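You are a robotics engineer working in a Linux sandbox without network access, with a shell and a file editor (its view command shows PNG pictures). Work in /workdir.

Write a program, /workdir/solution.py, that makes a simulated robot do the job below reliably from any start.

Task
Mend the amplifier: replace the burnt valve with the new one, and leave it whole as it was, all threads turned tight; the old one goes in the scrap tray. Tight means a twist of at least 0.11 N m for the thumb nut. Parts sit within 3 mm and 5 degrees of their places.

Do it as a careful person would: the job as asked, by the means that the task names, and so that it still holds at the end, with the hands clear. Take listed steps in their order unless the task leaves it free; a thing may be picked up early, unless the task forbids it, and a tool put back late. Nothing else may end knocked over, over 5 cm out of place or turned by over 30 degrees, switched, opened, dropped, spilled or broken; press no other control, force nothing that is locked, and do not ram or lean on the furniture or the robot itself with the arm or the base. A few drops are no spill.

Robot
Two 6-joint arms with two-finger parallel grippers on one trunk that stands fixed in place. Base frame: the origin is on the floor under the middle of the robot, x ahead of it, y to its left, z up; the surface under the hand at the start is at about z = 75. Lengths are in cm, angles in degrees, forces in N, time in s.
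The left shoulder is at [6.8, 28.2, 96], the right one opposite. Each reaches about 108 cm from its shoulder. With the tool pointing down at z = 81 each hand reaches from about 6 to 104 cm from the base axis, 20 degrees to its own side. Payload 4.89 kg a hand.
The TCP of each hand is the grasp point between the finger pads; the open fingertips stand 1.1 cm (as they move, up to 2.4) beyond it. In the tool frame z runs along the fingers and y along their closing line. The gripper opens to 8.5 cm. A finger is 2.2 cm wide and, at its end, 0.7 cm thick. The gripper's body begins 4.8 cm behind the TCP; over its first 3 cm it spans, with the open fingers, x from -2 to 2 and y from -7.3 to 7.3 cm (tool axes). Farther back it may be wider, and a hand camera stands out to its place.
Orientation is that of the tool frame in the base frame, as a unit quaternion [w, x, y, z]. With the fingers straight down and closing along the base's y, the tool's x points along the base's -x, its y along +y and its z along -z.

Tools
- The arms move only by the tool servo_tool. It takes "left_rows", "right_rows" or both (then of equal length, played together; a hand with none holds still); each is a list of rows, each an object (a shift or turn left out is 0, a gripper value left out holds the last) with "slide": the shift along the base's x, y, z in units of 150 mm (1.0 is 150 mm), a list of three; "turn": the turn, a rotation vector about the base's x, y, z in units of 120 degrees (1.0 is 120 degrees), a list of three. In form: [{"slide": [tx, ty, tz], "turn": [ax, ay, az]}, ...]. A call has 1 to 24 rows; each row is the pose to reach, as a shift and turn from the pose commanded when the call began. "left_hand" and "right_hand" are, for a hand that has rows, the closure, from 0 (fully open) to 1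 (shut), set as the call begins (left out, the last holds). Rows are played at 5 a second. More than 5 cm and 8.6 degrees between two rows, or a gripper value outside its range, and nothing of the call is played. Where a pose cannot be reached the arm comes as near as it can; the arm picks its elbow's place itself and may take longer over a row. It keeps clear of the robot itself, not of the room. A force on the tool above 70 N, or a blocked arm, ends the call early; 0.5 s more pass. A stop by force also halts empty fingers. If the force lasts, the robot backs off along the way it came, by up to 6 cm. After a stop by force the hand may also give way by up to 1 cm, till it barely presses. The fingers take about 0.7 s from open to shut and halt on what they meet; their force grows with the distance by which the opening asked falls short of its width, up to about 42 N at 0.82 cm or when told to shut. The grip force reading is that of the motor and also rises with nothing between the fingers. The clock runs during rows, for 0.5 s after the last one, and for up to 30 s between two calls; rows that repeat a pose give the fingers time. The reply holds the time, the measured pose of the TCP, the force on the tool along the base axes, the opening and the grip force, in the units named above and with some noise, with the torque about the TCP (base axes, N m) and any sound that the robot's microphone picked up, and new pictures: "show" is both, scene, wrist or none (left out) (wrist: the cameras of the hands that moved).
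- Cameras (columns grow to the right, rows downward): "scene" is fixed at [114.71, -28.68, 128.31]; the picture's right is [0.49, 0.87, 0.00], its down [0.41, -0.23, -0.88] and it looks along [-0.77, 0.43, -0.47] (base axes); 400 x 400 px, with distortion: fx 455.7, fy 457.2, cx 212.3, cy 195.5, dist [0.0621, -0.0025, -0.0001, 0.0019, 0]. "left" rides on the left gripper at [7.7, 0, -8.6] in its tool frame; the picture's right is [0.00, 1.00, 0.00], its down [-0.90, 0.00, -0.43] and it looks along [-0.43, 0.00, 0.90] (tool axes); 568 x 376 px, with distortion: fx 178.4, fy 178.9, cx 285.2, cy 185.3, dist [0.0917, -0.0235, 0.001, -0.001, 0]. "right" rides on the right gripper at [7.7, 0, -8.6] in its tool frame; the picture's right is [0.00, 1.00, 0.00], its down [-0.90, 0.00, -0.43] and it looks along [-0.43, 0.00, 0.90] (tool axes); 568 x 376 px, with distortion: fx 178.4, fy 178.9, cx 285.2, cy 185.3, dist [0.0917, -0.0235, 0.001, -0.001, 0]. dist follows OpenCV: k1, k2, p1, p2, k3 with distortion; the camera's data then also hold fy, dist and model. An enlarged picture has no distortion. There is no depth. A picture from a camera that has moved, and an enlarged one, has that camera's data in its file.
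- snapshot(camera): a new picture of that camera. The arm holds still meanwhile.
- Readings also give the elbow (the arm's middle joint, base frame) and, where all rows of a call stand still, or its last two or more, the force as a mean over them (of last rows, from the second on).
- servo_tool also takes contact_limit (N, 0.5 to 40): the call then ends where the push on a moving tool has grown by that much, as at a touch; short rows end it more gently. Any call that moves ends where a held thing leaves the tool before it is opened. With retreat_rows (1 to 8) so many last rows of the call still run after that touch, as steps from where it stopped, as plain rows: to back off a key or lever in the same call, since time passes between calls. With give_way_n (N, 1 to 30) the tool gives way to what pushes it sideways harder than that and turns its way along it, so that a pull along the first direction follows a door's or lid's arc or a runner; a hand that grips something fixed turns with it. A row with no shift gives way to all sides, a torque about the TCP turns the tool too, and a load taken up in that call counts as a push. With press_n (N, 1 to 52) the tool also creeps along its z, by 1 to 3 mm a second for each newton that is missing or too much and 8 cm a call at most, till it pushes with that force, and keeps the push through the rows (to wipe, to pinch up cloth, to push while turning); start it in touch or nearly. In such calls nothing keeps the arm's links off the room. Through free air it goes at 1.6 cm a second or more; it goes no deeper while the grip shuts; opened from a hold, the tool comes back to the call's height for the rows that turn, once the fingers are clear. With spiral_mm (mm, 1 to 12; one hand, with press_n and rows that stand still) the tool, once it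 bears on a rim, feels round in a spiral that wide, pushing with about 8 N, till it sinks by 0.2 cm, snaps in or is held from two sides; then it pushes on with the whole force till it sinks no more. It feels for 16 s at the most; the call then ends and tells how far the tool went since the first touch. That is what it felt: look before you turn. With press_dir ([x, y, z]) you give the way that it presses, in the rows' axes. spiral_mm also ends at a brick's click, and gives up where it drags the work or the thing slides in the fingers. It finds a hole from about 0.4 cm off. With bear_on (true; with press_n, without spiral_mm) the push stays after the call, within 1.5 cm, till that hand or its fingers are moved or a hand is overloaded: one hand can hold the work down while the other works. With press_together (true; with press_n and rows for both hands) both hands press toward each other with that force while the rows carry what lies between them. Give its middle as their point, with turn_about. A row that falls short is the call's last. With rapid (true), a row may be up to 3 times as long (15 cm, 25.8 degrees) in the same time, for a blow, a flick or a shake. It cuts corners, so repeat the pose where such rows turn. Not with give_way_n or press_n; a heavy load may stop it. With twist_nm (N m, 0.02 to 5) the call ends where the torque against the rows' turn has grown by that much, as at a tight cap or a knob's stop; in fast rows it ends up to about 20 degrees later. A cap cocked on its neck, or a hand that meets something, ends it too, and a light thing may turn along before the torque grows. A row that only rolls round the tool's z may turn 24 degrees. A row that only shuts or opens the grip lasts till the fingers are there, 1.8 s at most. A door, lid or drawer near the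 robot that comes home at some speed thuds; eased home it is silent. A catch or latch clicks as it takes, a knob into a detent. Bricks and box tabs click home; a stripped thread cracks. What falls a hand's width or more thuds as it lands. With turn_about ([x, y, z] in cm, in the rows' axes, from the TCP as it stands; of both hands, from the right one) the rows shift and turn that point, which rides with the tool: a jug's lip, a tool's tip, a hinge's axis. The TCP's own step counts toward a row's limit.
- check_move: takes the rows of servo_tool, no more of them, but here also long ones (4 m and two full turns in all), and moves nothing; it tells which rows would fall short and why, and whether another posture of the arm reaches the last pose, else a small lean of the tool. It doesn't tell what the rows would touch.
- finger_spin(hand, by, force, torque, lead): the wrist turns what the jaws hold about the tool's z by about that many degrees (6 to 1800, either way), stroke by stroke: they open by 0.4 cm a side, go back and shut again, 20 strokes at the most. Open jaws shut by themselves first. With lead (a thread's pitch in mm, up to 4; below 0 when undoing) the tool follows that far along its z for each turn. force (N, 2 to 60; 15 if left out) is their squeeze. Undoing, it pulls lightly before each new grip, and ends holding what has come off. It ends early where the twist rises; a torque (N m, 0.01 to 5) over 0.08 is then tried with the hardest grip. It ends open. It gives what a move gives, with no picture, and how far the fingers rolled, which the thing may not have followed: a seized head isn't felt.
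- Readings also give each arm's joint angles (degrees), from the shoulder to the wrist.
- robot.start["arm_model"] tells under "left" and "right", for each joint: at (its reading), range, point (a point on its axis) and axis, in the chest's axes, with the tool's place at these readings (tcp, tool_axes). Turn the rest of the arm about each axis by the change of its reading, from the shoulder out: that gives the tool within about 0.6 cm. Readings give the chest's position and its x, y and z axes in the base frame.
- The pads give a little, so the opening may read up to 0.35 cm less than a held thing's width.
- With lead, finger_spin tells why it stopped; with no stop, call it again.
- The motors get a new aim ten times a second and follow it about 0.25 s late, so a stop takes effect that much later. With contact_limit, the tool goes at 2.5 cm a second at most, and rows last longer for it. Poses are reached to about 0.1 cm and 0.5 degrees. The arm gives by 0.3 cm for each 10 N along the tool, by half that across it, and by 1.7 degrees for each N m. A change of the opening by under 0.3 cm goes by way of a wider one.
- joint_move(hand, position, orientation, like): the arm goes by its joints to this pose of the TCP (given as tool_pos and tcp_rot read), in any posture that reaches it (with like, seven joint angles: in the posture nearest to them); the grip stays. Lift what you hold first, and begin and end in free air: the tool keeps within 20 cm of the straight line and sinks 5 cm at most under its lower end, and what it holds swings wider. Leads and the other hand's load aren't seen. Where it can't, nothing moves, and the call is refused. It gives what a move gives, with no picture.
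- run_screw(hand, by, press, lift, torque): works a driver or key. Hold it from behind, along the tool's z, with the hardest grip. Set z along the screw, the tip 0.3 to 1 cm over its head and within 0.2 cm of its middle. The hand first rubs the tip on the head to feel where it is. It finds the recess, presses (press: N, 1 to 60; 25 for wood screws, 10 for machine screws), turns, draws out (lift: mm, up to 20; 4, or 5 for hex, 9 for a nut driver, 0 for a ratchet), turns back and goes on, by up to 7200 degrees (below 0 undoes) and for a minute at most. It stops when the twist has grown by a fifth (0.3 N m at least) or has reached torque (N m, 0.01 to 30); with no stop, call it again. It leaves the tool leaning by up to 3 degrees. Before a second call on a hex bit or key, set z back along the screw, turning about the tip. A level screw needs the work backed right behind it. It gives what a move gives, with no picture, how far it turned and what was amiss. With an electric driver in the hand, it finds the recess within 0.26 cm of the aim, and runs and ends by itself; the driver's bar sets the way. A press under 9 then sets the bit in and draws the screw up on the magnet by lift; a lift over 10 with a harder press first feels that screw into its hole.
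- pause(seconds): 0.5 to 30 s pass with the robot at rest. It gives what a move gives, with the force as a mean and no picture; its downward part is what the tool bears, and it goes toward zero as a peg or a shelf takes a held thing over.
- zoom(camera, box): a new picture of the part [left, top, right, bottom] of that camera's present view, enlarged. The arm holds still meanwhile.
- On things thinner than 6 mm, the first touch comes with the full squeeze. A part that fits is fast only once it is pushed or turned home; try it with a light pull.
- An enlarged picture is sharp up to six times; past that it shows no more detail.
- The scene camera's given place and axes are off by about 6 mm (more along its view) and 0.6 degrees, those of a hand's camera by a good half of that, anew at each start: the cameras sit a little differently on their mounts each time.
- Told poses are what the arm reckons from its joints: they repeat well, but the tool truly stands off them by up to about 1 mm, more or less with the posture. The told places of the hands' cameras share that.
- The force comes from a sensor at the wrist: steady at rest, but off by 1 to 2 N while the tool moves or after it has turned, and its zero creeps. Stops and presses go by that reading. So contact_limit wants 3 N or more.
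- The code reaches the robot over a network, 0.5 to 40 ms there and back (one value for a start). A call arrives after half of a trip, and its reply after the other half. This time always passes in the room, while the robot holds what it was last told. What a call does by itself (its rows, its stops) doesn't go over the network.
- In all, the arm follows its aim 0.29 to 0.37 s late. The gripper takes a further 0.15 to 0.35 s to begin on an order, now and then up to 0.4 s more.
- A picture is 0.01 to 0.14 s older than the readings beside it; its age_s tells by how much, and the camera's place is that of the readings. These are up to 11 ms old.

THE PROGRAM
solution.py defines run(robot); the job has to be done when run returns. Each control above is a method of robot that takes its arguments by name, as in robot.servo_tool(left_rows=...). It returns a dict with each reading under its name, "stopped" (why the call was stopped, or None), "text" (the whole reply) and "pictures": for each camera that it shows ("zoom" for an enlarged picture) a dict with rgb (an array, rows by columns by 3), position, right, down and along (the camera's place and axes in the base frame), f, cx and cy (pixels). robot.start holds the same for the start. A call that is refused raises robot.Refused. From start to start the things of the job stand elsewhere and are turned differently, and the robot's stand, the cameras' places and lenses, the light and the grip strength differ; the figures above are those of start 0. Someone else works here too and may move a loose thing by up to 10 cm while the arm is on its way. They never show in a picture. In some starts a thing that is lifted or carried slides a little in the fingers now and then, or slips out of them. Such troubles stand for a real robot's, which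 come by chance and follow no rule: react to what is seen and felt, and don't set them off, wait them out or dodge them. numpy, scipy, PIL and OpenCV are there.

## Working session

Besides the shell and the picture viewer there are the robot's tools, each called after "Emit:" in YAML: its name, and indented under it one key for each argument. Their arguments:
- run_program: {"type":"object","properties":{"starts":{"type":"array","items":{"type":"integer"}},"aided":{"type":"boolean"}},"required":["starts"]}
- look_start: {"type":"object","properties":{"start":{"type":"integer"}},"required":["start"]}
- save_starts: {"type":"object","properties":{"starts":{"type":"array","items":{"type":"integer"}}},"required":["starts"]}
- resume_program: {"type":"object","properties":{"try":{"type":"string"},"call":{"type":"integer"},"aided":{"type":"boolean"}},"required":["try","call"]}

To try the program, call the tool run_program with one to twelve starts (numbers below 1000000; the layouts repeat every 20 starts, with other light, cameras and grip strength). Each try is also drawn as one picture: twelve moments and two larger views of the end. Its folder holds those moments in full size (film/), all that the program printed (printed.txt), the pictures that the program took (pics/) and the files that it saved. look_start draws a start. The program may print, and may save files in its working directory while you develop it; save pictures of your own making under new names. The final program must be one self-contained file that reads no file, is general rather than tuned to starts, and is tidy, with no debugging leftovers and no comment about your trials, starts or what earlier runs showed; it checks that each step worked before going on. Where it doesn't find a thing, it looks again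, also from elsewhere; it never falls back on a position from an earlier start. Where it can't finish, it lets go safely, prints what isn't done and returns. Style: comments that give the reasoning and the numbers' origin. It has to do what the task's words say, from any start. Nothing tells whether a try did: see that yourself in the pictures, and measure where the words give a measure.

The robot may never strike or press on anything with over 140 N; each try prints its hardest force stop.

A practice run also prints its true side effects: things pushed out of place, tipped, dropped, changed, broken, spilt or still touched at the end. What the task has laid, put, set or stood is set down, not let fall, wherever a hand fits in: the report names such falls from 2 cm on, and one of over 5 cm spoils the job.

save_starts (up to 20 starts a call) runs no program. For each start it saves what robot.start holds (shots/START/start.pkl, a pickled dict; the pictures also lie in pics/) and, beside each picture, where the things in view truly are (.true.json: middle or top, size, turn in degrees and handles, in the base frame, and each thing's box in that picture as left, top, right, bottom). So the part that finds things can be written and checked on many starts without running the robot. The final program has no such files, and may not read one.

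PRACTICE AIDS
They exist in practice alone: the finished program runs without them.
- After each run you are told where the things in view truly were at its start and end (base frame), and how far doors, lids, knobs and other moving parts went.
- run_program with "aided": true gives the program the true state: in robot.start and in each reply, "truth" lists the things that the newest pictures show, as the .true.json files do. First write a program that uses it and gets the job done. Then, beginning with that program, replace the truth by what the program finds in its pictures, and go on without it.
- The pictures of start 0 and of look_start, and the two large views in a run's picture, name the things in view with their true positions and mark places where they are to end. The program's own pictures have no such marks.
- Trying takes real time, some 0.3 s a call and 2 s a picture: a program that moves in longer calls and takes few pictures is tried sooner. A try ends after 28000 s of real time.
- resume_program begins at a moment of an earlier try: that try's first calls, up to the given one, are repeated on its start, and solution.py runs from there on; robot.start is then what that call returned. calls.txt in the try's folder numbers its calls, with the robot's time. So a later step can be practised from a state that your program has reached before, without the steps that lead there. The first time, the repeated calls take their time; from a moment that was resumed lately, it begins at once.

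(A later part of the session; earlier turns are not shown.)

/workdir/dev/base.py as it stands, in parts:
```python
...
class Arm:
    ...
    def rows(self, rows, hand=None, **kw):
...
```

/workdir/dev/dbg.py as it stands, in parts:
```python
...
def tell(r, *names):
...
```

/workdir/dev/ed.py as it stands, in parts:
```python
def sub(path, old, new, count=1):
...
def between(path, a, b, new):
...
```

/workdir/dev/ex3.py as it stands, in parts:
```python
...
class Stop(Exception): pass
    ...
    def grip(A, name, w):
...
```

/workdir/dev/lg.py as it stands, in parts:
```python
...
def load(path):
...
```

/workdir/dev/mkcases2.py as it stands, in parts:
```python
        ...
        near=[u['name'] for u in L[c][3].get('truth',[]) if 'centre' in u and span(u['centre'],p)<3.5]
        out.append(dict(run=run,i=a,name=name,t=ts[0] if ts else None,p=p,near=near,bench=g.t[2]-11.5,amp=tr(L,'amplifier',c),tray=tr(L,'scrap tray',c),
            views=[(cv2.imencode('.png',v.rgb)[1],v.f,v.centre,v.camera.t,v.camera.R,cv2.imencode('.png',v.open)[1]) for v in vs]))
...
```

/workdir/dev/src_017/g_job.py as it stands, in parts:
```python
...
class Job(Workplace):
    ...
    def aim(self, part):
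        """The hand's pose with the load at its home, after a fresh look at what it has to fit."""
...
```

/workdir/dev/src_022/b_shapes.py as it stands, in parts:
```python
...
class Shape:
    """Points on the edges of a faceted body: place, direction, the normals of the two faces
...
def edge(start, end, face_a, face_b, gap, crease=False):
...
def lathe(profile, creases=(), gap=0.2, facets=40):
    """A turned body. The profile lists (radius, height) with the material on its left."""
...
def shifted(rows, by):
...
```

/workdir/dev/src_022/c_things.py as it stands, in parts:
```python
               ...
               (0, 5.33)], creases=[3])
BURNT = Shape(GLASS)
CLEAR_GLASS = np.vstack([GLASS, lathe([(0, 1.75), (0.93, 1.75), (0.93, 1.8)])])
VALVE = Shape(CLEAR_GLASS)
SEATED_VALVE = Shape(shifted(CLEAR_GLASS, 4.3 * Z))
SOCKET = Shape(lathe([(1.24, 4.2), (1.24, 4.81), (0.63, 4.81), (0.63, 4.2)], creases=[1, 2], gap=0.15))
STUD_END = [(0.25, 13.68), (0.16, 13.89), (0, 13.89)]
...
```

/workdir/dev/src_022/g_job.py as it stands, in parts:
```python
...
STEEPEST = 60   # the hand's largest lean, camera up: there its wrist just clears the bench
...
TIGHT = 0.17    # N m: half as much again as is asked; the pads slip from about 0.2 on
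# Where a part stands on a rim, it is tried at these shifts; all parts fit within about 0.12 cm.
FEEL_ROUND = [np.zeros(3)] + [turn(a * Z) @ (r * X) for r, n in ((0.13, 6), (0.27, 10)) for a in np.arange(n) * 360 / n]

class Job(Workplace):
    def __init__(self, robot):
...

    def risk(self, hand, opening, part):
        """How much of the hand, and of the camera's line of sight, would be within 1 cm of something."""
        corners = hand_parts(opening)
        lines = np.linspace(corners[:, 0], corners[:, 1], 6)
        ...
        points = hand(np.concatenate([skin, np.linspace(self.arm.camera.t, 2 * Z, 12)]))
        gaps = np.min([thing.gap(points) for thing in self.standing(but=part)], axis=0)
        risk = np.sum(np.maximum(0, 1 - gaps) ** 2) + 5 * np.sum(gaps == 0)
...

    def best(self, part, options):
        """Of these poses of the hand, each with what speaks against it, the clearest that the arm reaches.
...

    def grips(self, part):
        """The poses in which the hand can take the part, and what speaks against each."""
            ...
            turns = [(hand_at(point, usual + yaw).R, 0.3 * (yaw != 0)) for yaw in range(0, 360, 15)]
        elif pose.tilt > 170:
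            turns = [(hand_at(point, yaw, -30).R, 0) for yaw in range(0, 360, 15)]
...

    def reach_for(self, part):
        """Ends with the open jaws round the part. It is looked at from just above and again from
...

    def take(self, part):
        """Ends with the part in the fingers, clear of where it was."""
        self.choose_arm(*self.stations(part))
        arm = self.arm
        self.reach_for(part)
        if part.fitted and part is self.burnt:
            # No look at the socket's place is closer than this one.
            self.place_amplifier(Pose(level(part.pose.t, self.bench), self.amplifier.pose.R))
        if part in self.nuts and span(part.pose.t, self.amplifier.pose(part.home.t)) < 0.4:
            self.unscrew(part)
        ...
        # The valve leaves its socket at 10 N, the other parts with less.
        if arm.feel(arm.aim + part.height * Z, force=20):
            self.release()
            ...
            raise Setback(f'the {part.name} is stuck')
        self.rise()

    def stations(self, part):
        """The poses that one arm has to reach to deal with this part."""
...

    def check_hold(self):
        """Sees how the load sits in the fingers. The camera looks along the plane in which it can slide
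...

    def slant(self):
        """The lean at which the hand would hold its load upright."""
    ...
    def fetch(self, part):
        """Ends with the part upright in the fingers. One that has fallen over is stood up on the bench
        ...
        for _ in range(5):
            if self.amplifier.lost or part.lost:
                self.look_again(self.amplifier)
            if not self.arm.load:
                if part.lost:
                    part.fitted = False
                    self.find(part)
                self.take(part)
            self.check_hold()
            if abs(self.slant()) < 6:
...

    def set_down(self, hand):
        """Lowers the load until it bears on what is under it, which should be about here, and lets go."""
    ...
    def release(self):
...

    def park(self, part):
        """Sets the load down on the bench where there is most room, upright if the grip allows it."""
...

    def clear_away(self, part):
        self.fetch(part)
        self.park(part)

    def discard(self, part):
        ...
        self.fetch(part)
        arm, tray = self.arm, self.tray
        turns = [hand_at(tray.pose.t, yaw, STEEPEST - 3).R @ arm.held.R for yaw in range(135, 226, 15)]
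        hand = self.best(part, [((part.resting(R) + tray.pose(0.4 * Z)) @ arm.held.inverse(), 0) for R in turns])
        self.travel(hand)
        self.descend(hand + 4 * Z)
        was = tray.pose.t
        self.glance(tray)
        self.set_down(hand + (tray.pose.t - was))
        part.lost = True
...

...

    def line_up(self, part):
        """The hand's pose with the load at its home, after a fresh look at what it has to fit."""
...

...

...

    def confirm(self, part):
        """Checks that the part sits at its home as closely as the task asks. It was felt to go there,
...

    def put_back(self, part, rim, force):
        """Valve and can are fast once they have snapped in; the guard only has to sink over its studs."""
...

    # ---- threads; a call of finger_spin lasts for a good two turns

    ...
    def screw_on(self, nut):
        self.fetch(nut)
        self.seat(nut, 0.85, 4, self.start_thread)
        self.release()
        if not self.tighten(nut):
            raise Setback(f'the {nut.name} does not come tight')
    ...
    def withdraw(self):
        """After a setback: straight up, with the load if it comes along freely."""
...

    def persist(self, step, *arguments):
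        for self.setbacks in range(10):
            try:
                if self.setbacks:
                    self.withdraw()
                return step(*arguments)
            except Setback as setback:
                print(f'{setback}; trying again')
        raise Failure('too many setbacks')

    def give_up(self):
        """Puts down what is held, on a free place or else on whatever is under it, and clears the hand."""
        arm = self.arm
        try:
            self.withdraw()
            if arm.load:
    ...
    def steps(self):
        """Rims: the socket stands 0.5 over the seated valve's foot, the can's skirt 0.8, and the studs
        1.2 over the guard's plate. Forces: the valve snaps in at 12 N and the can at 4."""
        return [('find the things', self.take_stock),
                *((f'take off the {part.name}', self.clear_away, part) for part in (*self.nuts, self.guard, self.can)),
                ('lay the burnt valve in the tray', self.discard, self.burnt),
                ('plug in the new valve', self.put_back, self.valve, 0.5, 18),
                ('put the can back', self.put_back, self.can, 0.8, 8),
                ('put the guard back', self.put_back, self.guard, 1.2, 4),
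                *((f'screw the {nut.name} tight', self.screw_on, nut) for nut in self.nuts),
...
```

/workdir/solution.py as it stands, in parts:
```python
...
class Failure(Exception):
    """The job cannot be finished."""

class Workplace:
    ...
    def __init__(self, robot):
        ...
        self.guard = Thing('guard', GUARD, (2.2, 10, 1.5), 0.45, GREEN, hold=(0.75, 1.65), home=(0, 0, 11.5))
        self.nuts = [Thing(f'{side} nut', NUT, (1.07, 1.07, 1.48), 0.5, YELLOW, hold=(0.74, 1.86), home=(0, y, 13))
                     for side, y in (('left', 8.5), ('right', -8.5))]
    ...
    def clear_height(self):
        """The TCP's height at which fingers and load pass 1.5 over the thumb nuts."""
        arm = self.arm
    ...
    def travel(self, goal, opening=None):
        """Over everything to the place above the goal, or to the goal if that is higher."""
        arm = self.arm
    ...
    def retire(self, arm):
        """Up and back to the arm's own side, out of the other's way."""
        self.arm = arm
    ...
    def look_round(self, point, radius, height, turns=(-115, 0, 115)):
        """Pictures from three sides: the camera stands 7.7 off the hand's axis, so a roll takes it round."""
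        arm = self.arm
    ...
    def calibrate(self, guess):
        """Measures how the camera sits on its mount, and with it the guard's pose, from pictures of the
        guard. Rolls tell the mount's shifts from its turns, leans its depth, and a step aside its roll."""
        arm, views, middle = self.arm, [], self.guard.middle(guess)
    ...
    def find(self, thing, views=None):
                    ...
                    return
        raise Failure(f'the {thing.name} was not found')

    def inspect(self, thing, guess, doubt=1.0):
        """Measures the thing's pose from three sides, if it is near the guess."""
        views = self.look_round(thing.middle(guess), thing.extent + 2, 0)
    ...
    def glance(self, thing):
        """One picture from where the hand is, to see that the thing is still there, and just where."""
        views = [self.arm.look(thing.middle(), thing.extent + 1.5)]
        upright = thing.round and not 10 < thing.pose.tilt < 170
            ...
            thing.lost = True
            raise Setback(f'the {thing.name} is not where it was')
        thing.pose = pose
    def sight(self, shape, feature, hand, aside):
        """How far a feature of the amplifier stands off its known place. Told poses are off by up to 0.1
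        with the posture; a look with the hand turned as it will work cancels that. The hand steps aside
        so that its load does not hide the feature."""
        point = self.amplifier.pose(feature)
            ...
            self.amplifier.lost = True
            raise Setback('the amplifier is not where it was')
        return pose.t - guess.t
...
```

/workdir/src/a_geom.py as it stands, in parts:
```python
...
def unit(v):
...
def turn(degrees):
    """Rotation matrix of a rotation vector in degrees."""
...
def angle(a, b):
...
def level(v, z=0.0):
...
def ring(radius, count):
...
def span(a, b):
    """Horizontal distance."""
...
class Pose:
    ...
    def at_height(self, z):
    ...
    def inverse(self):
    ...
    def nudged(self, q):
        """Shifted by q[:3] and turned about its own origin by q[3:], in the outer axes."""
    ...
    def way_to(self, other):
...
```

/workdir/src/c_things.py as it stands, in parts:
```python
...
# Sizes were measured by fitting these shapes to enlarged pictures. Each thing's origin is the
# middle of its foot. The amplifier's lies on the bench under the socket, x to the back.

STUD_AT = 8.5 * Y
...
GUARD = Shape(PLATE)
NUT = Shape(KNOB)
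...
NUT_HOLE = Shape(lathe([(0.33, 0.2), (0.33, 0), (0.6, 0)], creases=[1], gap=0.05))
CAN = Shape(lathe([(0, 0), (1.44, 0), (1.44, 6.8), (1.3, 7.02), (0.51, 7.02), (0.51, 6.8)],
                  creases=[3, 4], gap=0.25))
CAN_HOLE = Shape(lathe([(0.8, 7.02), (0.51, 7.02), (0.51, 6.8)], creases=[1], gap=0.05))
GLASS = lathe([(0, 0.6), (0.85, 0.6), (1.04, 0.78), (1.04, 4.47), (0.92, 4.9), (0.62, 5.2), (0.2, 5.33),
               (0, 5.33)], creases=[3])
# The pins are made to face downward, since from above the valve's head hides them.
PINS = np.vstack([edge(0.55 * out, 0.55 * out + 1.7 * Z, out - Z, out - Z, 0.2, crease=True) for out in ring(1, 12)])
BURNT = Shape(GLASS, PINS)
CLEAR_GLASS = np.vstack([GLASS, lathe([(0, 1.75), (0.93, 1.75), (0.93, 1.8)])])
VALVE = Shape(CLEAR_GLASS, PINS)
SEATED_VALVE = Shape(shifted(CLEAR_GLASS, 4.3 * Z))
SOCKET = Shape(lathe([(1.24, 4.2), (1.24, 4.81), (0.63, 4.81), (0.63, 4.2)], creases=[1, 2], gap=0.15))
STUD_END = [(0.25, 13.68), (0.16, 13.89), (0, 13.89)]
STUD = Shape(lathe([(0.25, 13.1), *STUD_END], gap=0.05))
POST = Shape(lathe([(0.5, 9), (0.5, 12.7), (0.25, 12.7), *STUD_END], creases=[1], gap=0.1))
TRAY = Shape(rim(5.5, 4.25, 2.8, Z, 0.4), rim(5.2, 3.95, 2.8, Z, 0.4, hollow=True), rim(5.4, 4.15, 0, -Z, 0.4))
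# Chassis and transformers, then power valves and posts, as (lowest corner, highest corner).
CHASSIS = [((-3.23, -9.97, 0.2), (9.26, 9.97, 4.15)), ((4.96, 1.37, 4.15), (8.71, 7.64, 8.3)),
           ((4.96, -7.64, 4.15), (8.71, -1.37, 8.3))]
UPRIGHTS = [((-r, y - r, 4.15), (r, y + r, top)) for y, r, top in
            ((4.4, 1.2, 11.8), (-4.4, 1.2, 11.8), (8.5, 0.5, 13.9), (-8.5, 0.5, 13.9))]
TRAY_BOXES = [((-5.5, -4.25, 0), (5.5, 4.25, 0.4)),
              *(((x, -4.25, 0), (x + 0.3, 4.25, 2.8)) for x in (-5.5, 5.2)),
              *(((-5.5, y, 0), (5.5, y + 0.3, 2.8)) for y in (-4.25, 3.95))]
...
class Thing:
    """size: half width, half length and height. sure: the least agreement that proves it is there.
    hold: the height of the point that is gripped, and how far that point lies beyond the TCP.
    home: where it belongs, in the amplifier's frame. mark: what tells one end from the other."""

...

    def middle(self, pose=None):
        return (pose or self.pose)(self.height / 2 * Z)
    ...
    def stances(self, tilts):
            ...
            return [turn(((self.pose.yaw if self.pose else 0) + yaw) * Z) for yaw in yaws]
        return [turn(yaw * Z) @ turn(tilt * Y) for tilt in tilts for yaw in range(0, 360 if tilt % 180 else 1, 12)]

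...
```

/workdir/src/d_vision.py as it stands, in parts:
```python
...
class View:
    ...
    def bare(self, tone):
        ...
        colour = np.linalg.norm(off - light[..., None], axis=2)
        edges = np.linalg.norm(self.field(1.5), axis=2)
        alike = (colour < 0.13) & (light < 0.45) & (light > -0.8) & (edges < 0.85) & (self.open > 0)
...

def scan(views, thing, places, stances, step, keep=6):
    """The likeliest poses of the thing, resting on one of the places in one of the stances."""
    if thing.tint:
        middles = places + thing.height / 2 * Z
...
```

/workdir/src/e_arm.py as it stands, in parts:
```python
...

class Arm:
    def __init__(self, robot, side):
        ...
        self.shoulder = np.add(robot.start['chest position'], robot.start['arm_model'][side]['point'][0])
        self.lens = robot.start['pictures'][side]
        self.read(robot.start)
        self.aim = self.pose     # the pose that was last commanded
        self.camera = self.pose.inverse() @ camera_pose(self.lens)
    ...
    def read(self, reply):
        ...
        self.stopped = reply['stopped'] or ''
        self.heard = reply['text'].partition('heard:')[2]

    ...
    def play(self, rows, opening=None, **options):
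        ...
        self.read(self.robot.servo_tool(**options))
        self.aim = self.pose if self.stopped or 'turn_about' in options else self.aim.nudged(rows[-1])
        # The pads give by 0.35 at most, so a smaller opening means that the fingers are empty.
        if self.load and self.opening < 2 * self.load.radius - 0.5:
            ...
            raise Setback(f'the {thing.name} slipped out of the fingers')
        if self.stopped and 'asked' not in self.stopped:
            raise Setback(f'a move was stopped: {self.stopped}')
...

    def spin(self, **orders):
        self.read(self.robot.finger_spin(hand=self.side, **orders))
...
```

```bash
cd /workdir && PYTHONPATH=dev:$PYTHONPATH python - <<'EOF'
from ed import *
# ---- things
sub('c_things.py', '''# The pins are made to face downward, since from above the valve's head hides them.
PINS = np.vstack([edge(0.55 * out, 0.55 * out + 1.7 * Z, out - Z, out - Z, 0.2, crease=True) for out in ring(1, 12)])
BURNT = Shape(GLASS, PINS)
CLEAR_GLASS = np.vstack([GLASS, lathe([(0, 1.75), (0.93, 1.75), (0.93, 1.8)])])
VALVE = Shape(CLEAR_GLASS, PINS)
SEATED_VALVE = Shape(shifted(CLEAR_GLASS, 4.3 * Z))
SOCKET = Shape(lathe([(1.24, 4.2), (1.24, 4.81), (0.63, 4.81), (0.63, 4.2)], creases=[1, 2], gap=0.15))
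''', '''BURNT = Shape(GLASS)
# Clear glass also shows a mica disc and the pins. These face downward, since from above the head hides them.
VALVE = Shape(GLASS, lathe([(0, 1.75), (0.93, 1.75), (0.93, 1.8)]),
              *(edge(0.55 * out, 0.55 * out + 1.7 * Z, out - Z, out - Z, 0.2, crease=True) for out in ring(1, 12)))
''')
sub('c_things.py', "# Chassis and transformers, then power valves and posts,", "# Chassis and transformers, then power valves, posts and socket,")
sub('c_things.py', "((4.4, 1.2, 11.8), (-4.4, 1.2, 11.8), (8.5, 0.5, 13.9), (-8.5, 0.5, 13.9))]", "((4.4, 1.2, 11.8), (-4.4, 1.2, 11.8), (8.5, 0.5, 13.9), (-8.5, 0.5, 13.9), (0, 1.2, 4.8))]")
sub('c_things.py', "mark: what tells one end from the other.", "mark: a hole that tells one end from the other.")
sub('c_things.py', '''    def middle(self, pose=None):''', '''    def proof(self, pose):
        """The least agreement that proves it there. Seen from the side, glass agrees a third less."""
        return self.sure * (0.7 if pose.tilt > 45 else 1)

    def middle(self, pose=None):''')
sub('c_things.py', "sure: the least agreement that proves it is there.", "sure: two thirds of the agreement that it shows.")
sub('c_things.py', "for yaw in range(0, 360 if tilt % 180 else 1, 12)]", "for yaw in range(0, 360 if tilt else 1, 12)]")

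# ---- vision
sub('d_vision.py', "edges = np.linalg.norm(self.field(1.5), axis=2)", "edges = np.linalg.norm(self.field(1), axis=2)")

# ---- arm
sub('e_arm.py', '''class Arm:''', '''def hand_skin(opening):
    """Points on the edges and faces of those parts."""
    corners = hand_parts(opening)
    lines = np.linspace(corners[:, 0], corners[:, 1], 6)
    return np.concatenate([lines, (lines + np.roll(lines, 1, axis=2)) / 2]).reshape(-1, 3)


class Arm:''')
sub('e_arm.py', '''        self.lens = robot.start['pictures'][side]
''', '''        self.lens = robot.start['pictures'][side]
        self.heard = ''
''')
sub('e_arm.py', "self.heard = reply['text']", "self.heard += reply['text']")
sub('e_arm.py', '''        self.aim = self.pose if self.stopped or 'turn_about' in options else self.aim.nudged(rows[-1])
''', '''        strays = self.stopped or 'turn_about' in options or 'press_n' in options
        self.aim = self.pose if strays else self.aim.nudged(rows[-1])
''')
sub('e_arm.py', "if self.stopped and 'asked' not in self.stopped:", "if self.stopped and 'asked' not in self.stopped and 'press_n' not in options:")
sub('e_arm.py', '''    def spin(self, **orders):''', '''    def roll_for(self, goal):
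        """The roll that a move to the goal begins with. Reckoned by the last joint's own angles,
        it never takes that joint through its end stop."""
        roll = self.posture(goal)[1] - self.posture(self.pose)[1]
        return roll if abs(roll) > 40 else 0

    def swing_to(self, goal, opening=None):
        roll = self.roll_for(goal)
        if roll:
            self.roll(roll)
        self.move(goal, opening)

    def press(self, force):
        """Pushes along the tool; should it bear on a rim, it feels round for the hole."""
        self.play(np.zeros((2, 6)), press_n=force, spiral_mm=4)

    def spin(self, **orders):''')
EOF
cat > src/f_stock.py <<'EOF'
# ---------------------------------------------------------------- getting about and finding things

class Failure(Exception):
    """The job cannot be finished."""


def cells(points):
    """Indices into a map with cells of half a centimetre; negative ones wrap round."""
    return np.round(2 * points[..., 0]).astype(int), np.round(2 * points[..., 1]).astype(int)


class Workplace:
    """What stands on the bench and where, and the arm that does the job."""

    def __init__(self, robot):
        self.arms = [Arm(robot, 'left'), Arm(robot, 'right')]
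        self.arm = None
        self.bench = BENCH
        self.centre = None         # of the work area
        self.first_views = None    # of the work area, before anything was moved
        self.clutter = None        # points that are taken by things foreign to the job
        self.amplifier = Thing('amplifier', AMPLIFIER, (6.3, 10, 8.3), 0.4, boxes=CHASSIS + UPRIGHTS)
        self.tray = Thing('scrap tray', TRAY, (5.5, 4.25, 2.8), 0.45, RED, boxes=TRAY_BOXES)
        self.guard = Thing('guard', GUARD, (2.2, 10, 1.5), 0.45, GREEN, (0.75, 1.65), (0, 0, 11.5))
        self.nuts = [Thing(f'{side} nut', NUT, (1.07, 1.07, 1.48), 0.5, YELLOW, (0.74, 1.86), (0, y, 13), NUT_HOLE)
                     for side, y in (('left', 8.5), ('right', -8.5))]
        self.can = Thing('can', CAN, (1.44, 1.44, 7.02), 0.5, None, (5.4, 1.6), (0, 0, 4.2), CAN_HOLE)
        self.burnt = Thing('burnt valve', BURNT, (1.04, 1.04, 5.33), 0.5, None, (3.5, 1.85), (0, 0, 4.3))
        self.valve = Thing('new valve', VALVE, (1.04, 1.04, 5.33), 0.5, None, (3.5, 1.85), (0, 0, 4.3))
        self.parts = [*self.nuts, self.guard, self.can, self.burnt, self.valve]
        for part in self.parts:
            part.fitted = part is not self.valve

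    def standing(self, but=None):
        """The things whose places are known, the amplifier at least roughly."""
        loose = [thing for thing in (self.tray, *self.parts) if thing.pose and not thing.lost]
        return [thing for thing in (self.amplifier, *loose) if thing is not but and thing is not self.arm.load]

    def place_amplifier(self, pose):
        self.amplifier.pose = pose
        for part in self.parts:
            if part.fitted:
                part.pose = pose @ part.home

    # ---- getting about

    def clear_height(self):
        """The TCP's height at which fingers and load pass 1.5 over the thumb nuts."""
        arm = self.arm
        hang = np.linalg.norm(arm.held.t) if arm.load else 0
        return self.bench + 16 + max(2.5, hang)

    def rise(self):
        arm, height = self.arm, self.clear_height()
        if arm.aim.t[2] < height - 0.3:
            arm.move(arm.within_reach(arm.aim.at_height(height)))

    def travel(self, goal, opening=None):
        """Over everything to the place above the goal, or to the goal if that is higher."""
        self.rise()
        self.arm.swing_to(self.arm.within_reach(goal.at_height(max(goal.t[2], self.clear_height()))), opening)

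    def retire(self, arm):
        """Up and back to the arm's own side, out of the other's way."""
        self.arm = arm
        self.travel(hand_at(level(arm.shoulder, self.bench + 35) + (34, -6 * arm.sign, 0)))

    def relief(self):
        """A map of heights over the bench, widened by a cell. Clutter is known only in layers of 2 cm."""
        points = np.concatenate([self.clutter.data + 2 * Z, *(thing.pose(thing.points) for thing in self.standing())])
        heights = np.zeros((400, 400))
        np.maximum.at(heights, cells(points), points[:, 2] - self.bench)
        return maximum_filter(heights, 3, mode='wrap')

    def carry(self, goal):
        """Takes the load to a place above the goal. Should it slip, it is to fall little and on nothing;
        so it goes out by one gate and in by another, each of the three legs 1.5 over what it passes."""
        arm, start, relief = self.arm, self.arm.aim, self.relief()
        beside = maximum_filter(relief, 9, mode='wrap')
        body = np.concatenate([arm.held(arm.load.points), hand_skin(arm.opening)])
        # On the middle leg the hand first rolls on the spot and then moves.
        shares = np.r_[np.zeros(12), np.linspace(0, 1, 30)]
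        turns = [Pose(R=start.R @ turn(-roll * Z)) for roll in np.linspace(0, arm.roll_for(goal), 12)]
        turns += [turns[-1].nudged(share * turns[-1].way_to(Pose(R=goal.R))) for share in shares[12:]]
        turning = np.array([pose(body) for pose in turns])

        def leg(a, b, bodies):
            points = bodies + (level(a) + np.outer(shares, level(b - a)))[:, None]
            height = (relief[cells(points)] - points[..., 2]).max() + 1.5
            under = beside[cells(points[:, :len(arm.load.points)])].max(1).mean()
            return height, span(a, b) * (height + 2 * under)

        def gates(end, bodies):
            shifts = [shift for radius in (6, 9, 12) for shift in ring(radius, 8)
                      if arm.reaches(end.at_height(self.clear_height()) + shift)]
            return [(end + shift, *leg(end.t, end.t + shift, bodies)) for shift in (np.zeros(3), *shifts)]

        ways = []
        for (a, out, harm_a), (b, into, harm_b) in itertools.product(gates(start, turning[0]), gates(goal, turning[-1])):
            across, harm = leg(a.t, b.t, turning)
            heights = np.array([start.t[2] - self.bench, out, across, into, goal.t[2] - self.bench])
            ways.append((harm_a + harm + harm_b + abs(np.diff(heights ** 2)).sum() / 2, (a, b, goal), heights[1:4]))
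        _, ends, heights = min(ways, key=lambda way: way[0])
        for end, height in zip(ends, self.bench + heights):
            for pose in (arm.aim.at_height(height), end.at_height(height)):
                if abs(arm.aim.way_to(pose)).max() > 0.3:
                    arm.swing_to(pose)

    # ---- looking

    def look_round(self, point, radius, height=0):
        """Pictures from three sides: the camera stands 7.7 off the hand's axis, so a roll takes it round."""
        arm, views = self.arm, []
        way = -1 if arm.posture(arm.pose)[1] > 0 else 1
        over = arm.within_reach(hand_at(level(point, max(self.bench + height, self.clear_height()))))
        for yaw in (-115, 0, 115)[::way]:
            self.travel(hand_at(over.t, yaw - arm.posture(over)[1]))
            views.append(arm.look(point, radius))
        return views[::way]

    def calibrate(self, guess):
        """Measures how the camera sits on its mount, and with it the guard's pose, from pictures of the
        guard. Rolls tell the mount's shifts from its turns, leans its depth, and a step aside its roll."""
        arm, views, middle = self.arm, [], self.guard.middle(guess)
        for yaw, lean, step in ((-90, 0, 0), (0, 20, 0), (0, -20, 0), (0, 0, 12), (90, 0, 0)):
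            hand = hand_at(middle, guess.yaw + yaw, lean)
            self.travel(Pose(hand((-3, step * arm.sign, -12)), hand.R))
            views.append(arm.look(middle, 11))
        mount, pose = fit_mount(views, self.guard, guess)
        for part in (self.guard, *self.nuts):
            if agreement_of(views, part.shape, pose @ self.guard.home.inverse() @ part.home) < 0.8 * part.sure:
                return None
        arm.mount = mount
        return pose

    def find_amplifier(self):
        """By its green guard, which is the easiest to tell. The first look goes to the middle of
        what both arms reach, the next ones to the places round it."""
        for place in ((68, 8), (68, 38), (68, -22), (45, 20), (45, -10)):
            centre = level(place, self.bench + 11.5)
            views = self.look_round(centre, 22, 33)
            for guess in scan(views, self.guard, centre + lattice(26, 0.5), [0], 0.5):
                guard = self.calibrate(guess)
                if guard:
                    pose = guard @ self.guard.home.inverse()
                    self.bench = pose.t[2]
                    # The guard is alike at both ends; the chassis tells which way the amplifier faces.
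                    self.place_amplifier(max((pose, pose @ Pose(R=turn(180 * Z))),
                                             key=lambda way: agreement_of(views, AMPLIFIER, way, 0.3)))
                    return True
        return False

    def take_stock(self):
        """Finds everything before anything is taken apart. The first arm that reaches both nuts does the job."""
        for arm, other in (self.arms, self.arms[::-1]):
            self.retire(other)
            self.retire(arm)
            if self.find_amplifier() and all(arm.reaches(hand_at(nut.pose.t + 6 * Z)) for nut in self.nuts):
                break
        else:
            raise Failure('no amplifier was found within reach')
        # The work area has more room on that arm's side.
        self.centre = self.amplifier.pose.t + (1, 8 * arm.sign, 0)
        self.first_views = self.survey()
        for thing in (self.tray, self.valve):
            self.find(thing)
        points = carve(self.first_views, self.work_area(0.5))
        self.clutter = cKDTree(points[np.min([thing.gap(points) for thing in self.standing()], axis=0) > 1.5])

    def work_area(self, step, ahead=0):
        places = lattice(46, step)
        return self.centre + ahead * X + places[abs(places[:, 0]) < 18]

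    def survey(self, ahead=0):
        """Pictures of the work area from three stations."""
        stations = [self.centre + (ahead, y * self.arm.sign, 0) for y in (-24, 0, 24)]
        return [view for station in stations for view in self.look_round(station, 18, 25)]

    def supports(self, thing, places):
        """The places raised to what a part could rest on there, and its home, to which it may have fallen back."""
        if not thing.home:
            return places
        others = self.standing(but=thing)
        places[:, 2] = np.maximum(self.bench, np.max([other.top(places) for other in others], axis=0))
        for other in others:
            if other.round:
                places = places[other.gap(places) > 0.1]
        home = self.amplifier.pose(thing.home.t)
        return np.concatenate([places, *(home + lattice(0.6, 0.2) + z * Z for z in (0, 0.4, 0.8, 1.2))])

    def leads(self, thing):
        """Guesses at the thing's pose: near the place where it was last, then wherever the work area has
        changed, then from other stations."""
        step = 0.3 if thing.round else 0.5
        if thing.pose:
            places = self.supports(thing, level(thing.middle(), self.bench) + lattice(thing.extent + 3, step))
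            views = self.look_round(np.median(places, axis=0) + Z, 2 * thing.extent + 3)
            places = places[self.clutter.query(places)[0] > 0.5]
            yield from scan(views, thing, places, [0, 90], step)
            if thing.round:
                yield from scan(views, thing, places, range(15, 90, 15), step)
            views, places = self.survey(), self.supports(thing, self.work_area(step))
            yield from scan(views, thing, places[changed(views, self.first_views, places + Z)], [0, 90], step, keep=6)
        else:
            yield from scan(self.first_views, thing, self.work_area(step), [0], step)
        for ahead in (14, -14):
            yield from scan(self.survey(ahead), thing, self.supports(thing, self.work_area(step, ahead)), [0, 90], step)

    def find(self, thing):
        thing.lost = True
        if not any(self.inspect(thing, guess) for guess in self.leads(thing)):
            raise Failure(f'the {thing.name} was not found')

    def inspect(self, thing, guess, doubt=1.0):
        """Measures the thing's pose from three sides, if it is near the guess."""
        views = self.look_round(thing.middle(guess), thing.extent + 2)
        if thing is self.amplifier and self.guard.fitted:
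            for view in views:
                view.hide((guess @ self.guard.home)(self.guard.points))
        pose, spread = guess, (0.2, 0.2, 0.2, 3, 3, 3)
        for _ in range(2):
            poses = turned(thing, pose, pose.R.T[[0, 1 if thing.round else 2]], 3 * thing.swing)
            poses += [thing.upended(way) for way in poses if 45 < way.tilt < 135]
            pose = search(views, thing.shape, poses, lattice(0.5, 0.1, (X, Y, Z)), 0.1)
            if not thing.round:
                # Long straight edges and the guard's slots also agree well when slid along themselves.
                pose = search(views, thing.shape, [pose], lattice(5, 0.1), 0.1)
        pose, _ = max((fit(views, thing.shape, start, spread) for start in (guess, pose)), key=lambda found: found[1])
        # A tilt too small to be told is taken for none.
        if pose.tilt < max(1.3 * thing.swing, 3):
            pose, spread = Pose(pose.t, turn(pose.yaw * Z)), (0.2, 0.2, 0.2, HELD, HELD, HELD if thing.round else 1)
        pose, agreement = fit(views, thing.shape, right_way(views, thing, pose), spread)
        # The two nuts look alike, and so do the two valves.
        twins = [other for other in self.standing(but=thing) if other.radius == thing.radius]
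        if agreement < doubt * thing.proof(pose) or any(twin.gap(thing.middle(pose)[None]) == 0 for twin in twins):
            return False
        thing.pose, thing.lost = pose, False
        if thing is self.amplifier:
            self.place_amplifier(Pose(level(pose.t, self.bench), turn(pose.yaw * Z)))
        return True

    def look_again(self, thing):
        if not self.inspect(thing, thing.pose):
            self.find(thing)

    def glance(self, thing):
        """One picture from where the hand is, to see that the thing is still there, and just where.
        The hand looks along a fallen part, and so can tell only how far it lies to the side."""
        views, was = [self.arm.look(thing.middle(), thing.extent + 1.5)], thing.pose
        fallen = 10 < was.tilt < 170
        axes = [unit(np.cross(Z, was.R[:, 2]))] if fallen else (X, Y)
        pose = search(views, thing.shape, [was], lattice(1.4, 0.07, axes), 0.07)
        free = HELD if fallen else 0.2
        pose, agreement = fit(views, thing.shape, pose, (free, free, HELD, HELD, HELD, HELD if thing.round else 2))
        if agreement < 0.8 * thing.proof(pose) or thing.fitted and span(pose.t, was.t) > 0.5:
            thing.lost, self.amplifier.lost = True, thing.fitted
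            raise Setback(f'the {thing.name} is not where it was')
        thing.pose = right_way(views, thing, pose)
        if thing.pose is not pose:
            raise Setback(f'the {thing.name} lies the other way round')

    def sight(self, shape, feature, hand, aside):
        """How far a feature of the amplifier stands off its known place. Told poses are off by up to 0.1
        with the posture; a look with the hand turned as it will work cancels that. The hand steps aside
        so that neither it nor a load hides the feature."""
        point = self.amplifier.pose(feature)
        guess = Pose(level(point, self.bench), self.amplifier.pose.R)
        self.travel(Pose(guess.t - hand.R @ aside, hand.R))
        views = [self.arm.look(point, 3)]
        pose = search(views, shape, [guess], lattice(0.45, 0.03), 0.03)
        pose, agreement = fit(views, shape, pose, (0.1, 0.1, HELD, HELD, HELD, HELD), reaches=(3, 2))
        if agreement < 0.35:
            self.amplifier.lost = True
            raise Setback('the amplifier is not where it was')
        return pose.t - guess.t
EOF
PYTHONPATH=dev:$PYTHONPATH python - <<'EOF'
from ed import *
sub('d_vision.py', '''def scan(views, thing, places, stances, step, keep=6):
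    """The likeliest poses of the thing, resting on one of the places in one of the stances."""
    if thing.tint:''', '''def scan(views, thing, places, tilts, step, keep=3):
    """The likeliest poses of the thing, resting on one of the places with one of the tilts."""
    stances = thing.stances(tilts)
    if thing.tint and len(places):''')
g='g_job.py'
between(g, "# Where a part stands on a rim", "class Job", '''# Where guard or nut stands on a stud's end, it is tried at these shifts; they fit within about 0.12 cm.
FEEL_ROUND = [np.zeros(3), *ring(0.13, 6), *ring(0.27, 10)]


''')
between(g, "        corners = hand_parts(opening)", "        gaps = np.min([thing.gap(points) for thing in self.standing(but=part)]", '''        points = hand(np.concatenate([hand_skin(opening), np.linspace(self.arm.camera.t, 2 * Z, 12)]))
''')
between(g, "    def grips(self, part):", "        elif pose.tilt > 170:", '''    def usual(self, part, pose, hand):
        """The usual grip shuts from front to back, so that the fingers pass between the power valves.
        A nut that is to be screwed on needs most of the wrist's range for its first turn."""
        if part in self.nuts and not part.fitted:
            return self.arm.posture(hand)[1] > 140
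        return angle(hand.R[:, 0], self.arm.sign * pose.R[:, 1]) < 7

    def grips(self, part):
        """The poses in which the hand can take the part, and what speaks against each."""
        pose, (height, beyond) = part.pose, part.hold
        point = pose(height * Z)
        if pose.tilt < 10 or not part.round:
            hands = [pose @ hand_at(height * Z, yaw) for yaw in range(-90, 270, 15 if part.round else 180)]
            turns = [(hand.R, 0.3 * (not self.usual(part, pose, hand))) for hand in hands]
''')
between(g, "    def take(self, part):", "        if part in self.nuts and span", '''    def take(self, part):
        """Ends with the part in the fingers, a little over where it was."""
        arm = self.arm
        if part.lost:
            part.fitted = False
            self.find(part)
        self.reach_for(part)
''')
sub(g, "if arm.feel(arm.aim + part.height * Z, force=20):", "if arm.feel(arm.aim + 1.5 * Z, force=20):")
between(g, "        self.rise()\n\n    def stations", "    def check_hold", "\n")
between(g, "            if self.amplifier.lost or part.lost:", "            self.check_hold()", '''            if not self.arm.load:
                self.take(part)
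''')
sub(g, '''        arm = self.arm
        self.travel(hand)
        if arm.feel(hand + 0.9 * Z)''', '''        arm = self.arm
        arm.move(hand.at_height(arm.aim.t[2]))
        if arm.feel(hand + 0.9 * Z)''')
between(g, "    def park(self, part):", "    def clear_away", '''    def lowered(self, spot, lean):
        """The hand's best pose with its load resting on the spot. A hand that leans far keeps its wrist on the
        robot's side, where the bench ends. It turns no more than it must, and lays a part head away."""
        arm, part = self.arm, self.arm.load
        if part.round:
            yaws = range(135, 226, 15) if lean > 20 else range(0, 360, 15)
            turns = [hand_at(spot, yaw, lean).R @ arm.held.R for yaw in yaws]
        else:
            turns = [self.amplifier.pose.R]
        hands = [(part.resting(R) + spot) @ arm.held.inverse() for R in turns]
        return self.best(part, [(hand, angle(hand.R[:, 0], arm.aim.R[:, 0]) / 200 - 2 * R[0, 2])
                                for hand, R in zip(hands, turns)])

    def park(self, part):
        """Sets the load down on the bench where there is most room, upright if the grip allows it."""
        arm, spots = self.arm, self.work_area(1)
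        lean = STEEPEST + 3 - (STEEPEST + 3 - self.slant()) % 90
        if abs(lean - self.slant()) < 45:
            outline = np.linspace(-1, 1, 7)[:, None] * self.amplifier.pose.R[:, 1] * (part.half_length - part.radius)
        else:
            # The hand that will stand it up needs room for its camera.
            outline = np.linspace(0, 12, 7)[:, None] * X
        points = (spots[:, None] + outline).reshape(-1, 3)
        # The fifth nearest point of the clutter, since a stain on the mat may have left a few.
        gaps = [self.clutter.query(points, [5])[0][:, 0], *(thing.gap(points) for thing in self.standing())]
        room = np.min(gaps, axis=0).reshape(len(spots), -1).min(1) - part.radius
        merit = np.minimum(room, 6) - 0.05 * np.linalg.norm(spots - self.amplifier.pose.t, axis=1)
        spot = next(spot for spot in spots[np.argsort(-merit)]
                    if arm.posture(hand_at(spot + 24 * Z))[0] > 1 and all(span(spot, b.t) > 5 for b in self.bumps))
        hand = self.lowered(spot, lean)
        self.carry(hand)
        self.set_down(hand)
        part.pose = hand @ arm.held

''')
between(g, "        self.fetch(part)\n        arm, tray = self.arm, self.tray", "        was = tray.pose.t", '''        arm, tray = self.arm, self.tray
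        if not arm.load:
            self.take(part)
        self.check_hold()
        hand = self.lowered(tray.pose(0.4 * Z), min((self.slant() - 45) % 180 - 45, STEEPEST - 3))
        self.carry(hand)
        arm.move(hand.at_height(max(arm.aim.t[2], hand.t[2] + 4)))
''')
between(g, "    def line_up(self, part):", "    def confirm", '''    def hand_home(self, part):
        """The hand's pose with the part at its home, turned as it was; before it is taken, in the usual grip."""
        arm, home = self.arm, self.amplifier.pose @ part.home
        held = arm.held if arm.load else hand_at(sum(part.hold) * Z, -90 * arm.sign).inverse()
        hands = [home @ Pose(R=turn(yaw * Z)) @ held.inverse() for yaw in range(0, 360, 15 if part.round else 360)]
        return self.best(part, [(hand, 10 * (not self.usual(part, home, hand))) for hand in hands])

    def line_up(self, part):
        """A fresh look at where the part has to go: a nut's stud, or the two posts."""
        amplifier, hand = self.amplifier, self.hand_home(part)
        if part in self.nuts:
            self.place_amplifier(amplifier.pose + self.sight(STUD, level(part.home.t, 13.5), hand, 2 * X))
        else:
            aside = 6, 6 * np.sign(hand.R[:, 1] @ (hand.t - self.arm.shoulder)), 0
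            left, right = (self.sight(POST, way * STUD_AT + 12.5 * Z, hand, aside) for way in (1, -1))
            swing = math.degrees((right - left) @ amplifier.pose.R[:, 0] / (2 * STUD_AT[1]))
            self.place_amplifier(amplifier.pose.nudged(np.r_[(left + right) / 2, swing * Z]))

    def seat(self, part, rim, shifts, has_taken):
        """Brings the part to its home and lowers it. If it is off, it stops on a rim that much higher."""
        arm = self.arm
        self.line_up(part)
        self.fetch(part)
        home = self.hand_home(part) @ arm.held
        self.carry(home @ arm.held.inverse())
        self.check_hold()
        hand, arm.heard = home @ arm.held.inverse(), ''
        for shift in shifts:
            over = hand + shift + (rim + 0.4) * Z
            arm.move(over.at_height(max(arm.aim.t[2], over.t[2])))
            if arm.feel(over) and arm.pose.t[2] > over.t[2] + 0.6:
                break
            arm.move(over.at_height(arm.aim.t[2]), within=0.04)
            arm.feel(hand + shift - 0.6 * Z, pace=0.1)
            if has_taken(arm.pose.t[2] - hand.t[2]):
                return self.release()
            arm.feel(arm.aim.at_height(over.t[2]), force=15)
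        self.amplifier.lost = True
        raise Setback(f'the {part.name} did not go home')

''')
between(g, "    def put_back(", "    # ---- threads", '''    def plug_in(self, part, rim, force):
        """Valve and can are fast once they are heard to snap in."""
        def snaps(_):
            if 'snap' not in self.arm.heard:
                self.arm.press(force)
            return 'snap' in self.arm.heard
        self.seat(part, rim, FEEL_ROUND[:1], snaps)
        self.confirm(part)

    def put_guard_on(self):
        """The studs' ends stand 1.2 over its plate; it is on when it has sunk by half of that."""
        self.seat(self.guard, 1.2, FEEL_ROUND, lambda high: high < 0.6)
        self.confirm(self.guard)

''')
sub(g, '''        self.fetch(nut)
        self.seat(nut, 0.85, 4, self.start_thread)
        self.release()
''', '''        self.seat(nut, 0.85, FEEL_ROUND, self.start_thread)
''')
between(g, "    def persist(self", "    def give_up", '''    def persist(self, step, *arguments):
        self.setbacks = 0
        while self.setbacks < 10:
            try:
                if self.setbacks:
                    self.withdraw()
                if self.amplifier.lost:
                    self.look_again(self.amplifier)
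                return step(*arguments)
            except Setback as setback:
                print(f'{setback}; trying again')
                self.setbacks += 1
        raise Failure('too many setbacks')

''')
between(g, '''        """Rims: the socket''', "        return [('find the things'", '''        """Rims: the socket stands 0.5 over the seated valve's foot, its skirt 0.8 over the can's.
        Forces: the valve snaps in at 12 N and the can at 4."""
''')
sub(g, "self.put_back, self.valve, 0.5, 18)", "self.plug_in, self.valve, 0.5, 18)")
sub(g, "self.put_back, self.can, 0.8, 8)", "self.plug_in, self.can, 0.8, 8)")
sub(g, "self.put_back, self.guard, 1.2, 4)", "self.put_guard_on)")
EOF
./mk.sh; sed -n 1,130p src/g_job.py
```

```text
1469 solution.py

# ---------------------------------------------------------------- handling

ROOM = 1.4      # the jaws open this much wider than a part
SQUEEZE = 0.8   # and shut this much narrower, which gives about their full force
STEEPEST = 60   # the hand's largest lean, camera up: there its wrist just clears the bench
PITCH = 0.08    # of the studs: a nut rises by 0.5 cm in the six and a quarter turns that free it
TIGHT = 0.17    # N m: half as much again as is asked; the pads slip from about 0.2 on
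# Where guard or nut stands on a stud's end, it is tried at these shifts; they fit within about 0.12 cm.
FEEL_ROUND = [np.zeros(3), *ring(0.13, 6), *ring(0.27, 10)]


class Job(Workplace):
    def __init__(self, robot):
        super().__init__(robot)
        self.bumps = []          # poses at which the hand met something unforeseen
        self.setbacks = 0        # in the present step

    def risk(self, hand, opening, part):
        """How much of the hand, and of the camera's line of sight, would be within 1 cm of something."""
        points = hand(np.concatenate([hand_skin(opening), np.linspace(self.arm.camera.t, 2 * Z, 12)]))
        gaps = np.min([thing.gap(points) for thing in self.standing(but=part)], axis=0)
        risk = np.sum(np.maximum(0, 1 - gaps) ** 2) + 5 * np.sum(gaps == 0)
        # The clutter's outline is rough, so it counts for less.
        risk += 0.1 * np.sum(np.maximum(0, 1 - self.clutter.query(points)[0]) ** 2)
        return risk + 10 * sum(span(hand.t, bump.t) < 3 and angle(hand.R[:, 0], bump.R[:, 0]) < 25
                               for bump in self.bumps)

    def best(self, part, options):
        """Of these poses of the hand, each with what speaks against it, the clearest that the arm reaches.
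        A wrist near the middle of its range breaks ties."""
        arm, opening = self.arm, 2 * part.radius + ROOM
        options = [(hand, cost + abs(arm.posture(hand)[1]) / 1000) for hand, cost in options if arm.reaches(hand)]
        if not options:
            raise Failure(f'the arm does not reach where the {part.name} needs it')
        return min(options, key=lambda option: self.risk(option[0], opening, part) + option[1])[0]

    def descend(self, goal):
        if self.arm.feel(goal):
            self.bumps.append(goal)
            raise Setback('the hand met something on its way down')

    def usual(self, part, pose, hand):
        """The usual grip shuts from front to back, so that the fingers pass between the power valves.
        A nut that is to be screwed on needs most of the wrist's range for its first turn."""
        if part in self.nuts and not part.fitted:
            return self.arm.posture(hand)[1] > 140
        return angle(hand.R[:, 0], self.arm.sign * pose.R[:, 1]) < 7

    def grips(self, part):
        """The poses in which the hand can take the part, and what speaks against each."""
        pose, (height, beyond) = part.pose, part.hold
        point = pose(height * Z)
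        if pose.tilt < 10 or not part.round:
            hands = [pose @ hand_at(height * Z, yaw) for yaw in range(-90, 270, 15 if part.round else 180)]
            turns = [(hand.R, 0.3 * (not self.usual(part, pose, hand))) for hand in hands]
        elif pose.tilt > 170:
            turns = [(hand_at(point, yaw, -30).R, 0) for yaw in range(0, 360, 15)]
        else:
            # The jaws shut across its axis. With the camera down at the part's top end, the hand can
            # then swing it upright; any other grip only serves to carry it to where there is room.
            yaw = heading(pose.R[:, 2]) + 180
            ways = [(yaw, lean) for lean in (-30, -15, 0, 15)] + [(yaw + 180, lean) for lean in (15, 0)]
            turns = [(hand_at(point, *way).R, 3 * (way != ways[0] and pose.tilt > 55)) for way in ways]
        floor = part.middle()[2] - part.depth(pose.R)
        for R, cost in turns:
            hand = Pose(point - beyond * R[:, 2], R)
            tips = hand(hand_parts(2 * part.radius)[0, 0])[:, 2].min()
            yield hand + max(0, floor + 0.2 - tips) * Z, cost

    def reach_for(self, part):
        """Ends with the open jaws round the part. It is looked at from just above and again from
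        there, since it may be moved while the hand is on its way."""
        arm, hand = self.arm, self.best(part, self.grips(part))
        grip = part.pose.inverse() @ hand
        above = (part.middle()[2] + part.depth(part.pose.R) + 3.6 - hand.t[2]) * Z
        self.travel(hand, 2 * part.radius + ROOM)
        self.descend(hand + above)
        self.glance(part)
        arm.move(part.pose @ grip + above)
        self.descend(part.pose @ grip)
        self.glance(part)
        self.descend(part.pose @ grip)

    def take(self, part):
        """Ends with the part in the fingers, a little over where it was."""
        arm = self.arm
        if part.lost:
            part.fitted = False
            self.find(part)
        self.reach_for(part)
        if part in self.nuts and span(part.pose.t, self.amplifier.pose(part.home.t)) < 0.4:
            self.unscrew(part)
        else:
            arm.jaws(2 * part.radius - SQUEEZE)
        if abs(arm.opening - 2 * part.radius) > 0.4:
            part.lost = True
            raise Setback(f'the jaws did not shut on the {part.name}')
        held = arm.pose.inverse() @ part.pose
        # The jaws have centred the part between them.
        arm.load, arm.held, part.fitted = part, held - held(part.hold[0] * Z)[1] * Y, False
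        # The valve leaves its socket at 10 N, the other parts with less.
        if arm.feel(arm.aim + 1.5 * Z, force=20):
            self.release()
            part.lost = True
            raise Setback(f'the {part.name} is stuck')

    def check_hold(self):
        """Sees how the load sits in the fingers. The camera looks along the plane in which it can slide
        and so judges that plane poorly; a slide straight down is believed if it explains the picture."""
        arm, part = self.arm, self.arm.load
        views = [arm.look(part.middle(arm.pose @ arm.held), part.extent + 1.5, past_load=False)]
        hand, was = arm.pose, arm.pose @ arm.held
        pose = search(views, part.shape, [was], lattice(1.2, 0.03, [hand.R[:, 2]]), 0.05)
        arm.held, simple = fit(views, part.shape, hand.inverse() @ pose, (HELD / 10, 0.05, 0.3, HELD, HELD, HELD), hand)
        if simple < 0.6:
            pose = search(views, part.shape, turned(part, was, [hand.R[:, 1]], 20),
                          lattice(1.2, 0.06, hand.R.T[[0, 2]]), 0.06)
            held, agreement = fit(views, part.shape, hand.inverse() @ pose, (0.2, 0.05, 0.2, HELD, 2, HELD), hand)
            if agreement > simple + 0.1:
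                arm.held = held

    def slant(self):
        """The lean at which the hand would hold its load upright."""
        axis = self.arm.held.R[:, 2]
        return math.degrees(math.atan2(axis[0], -axis[2]))

    def fetch(self, part):
        """Ends with the part upright in the fingers. One that has fallen over is stood up on the bench
        first, a quarter turn at a time."""
```

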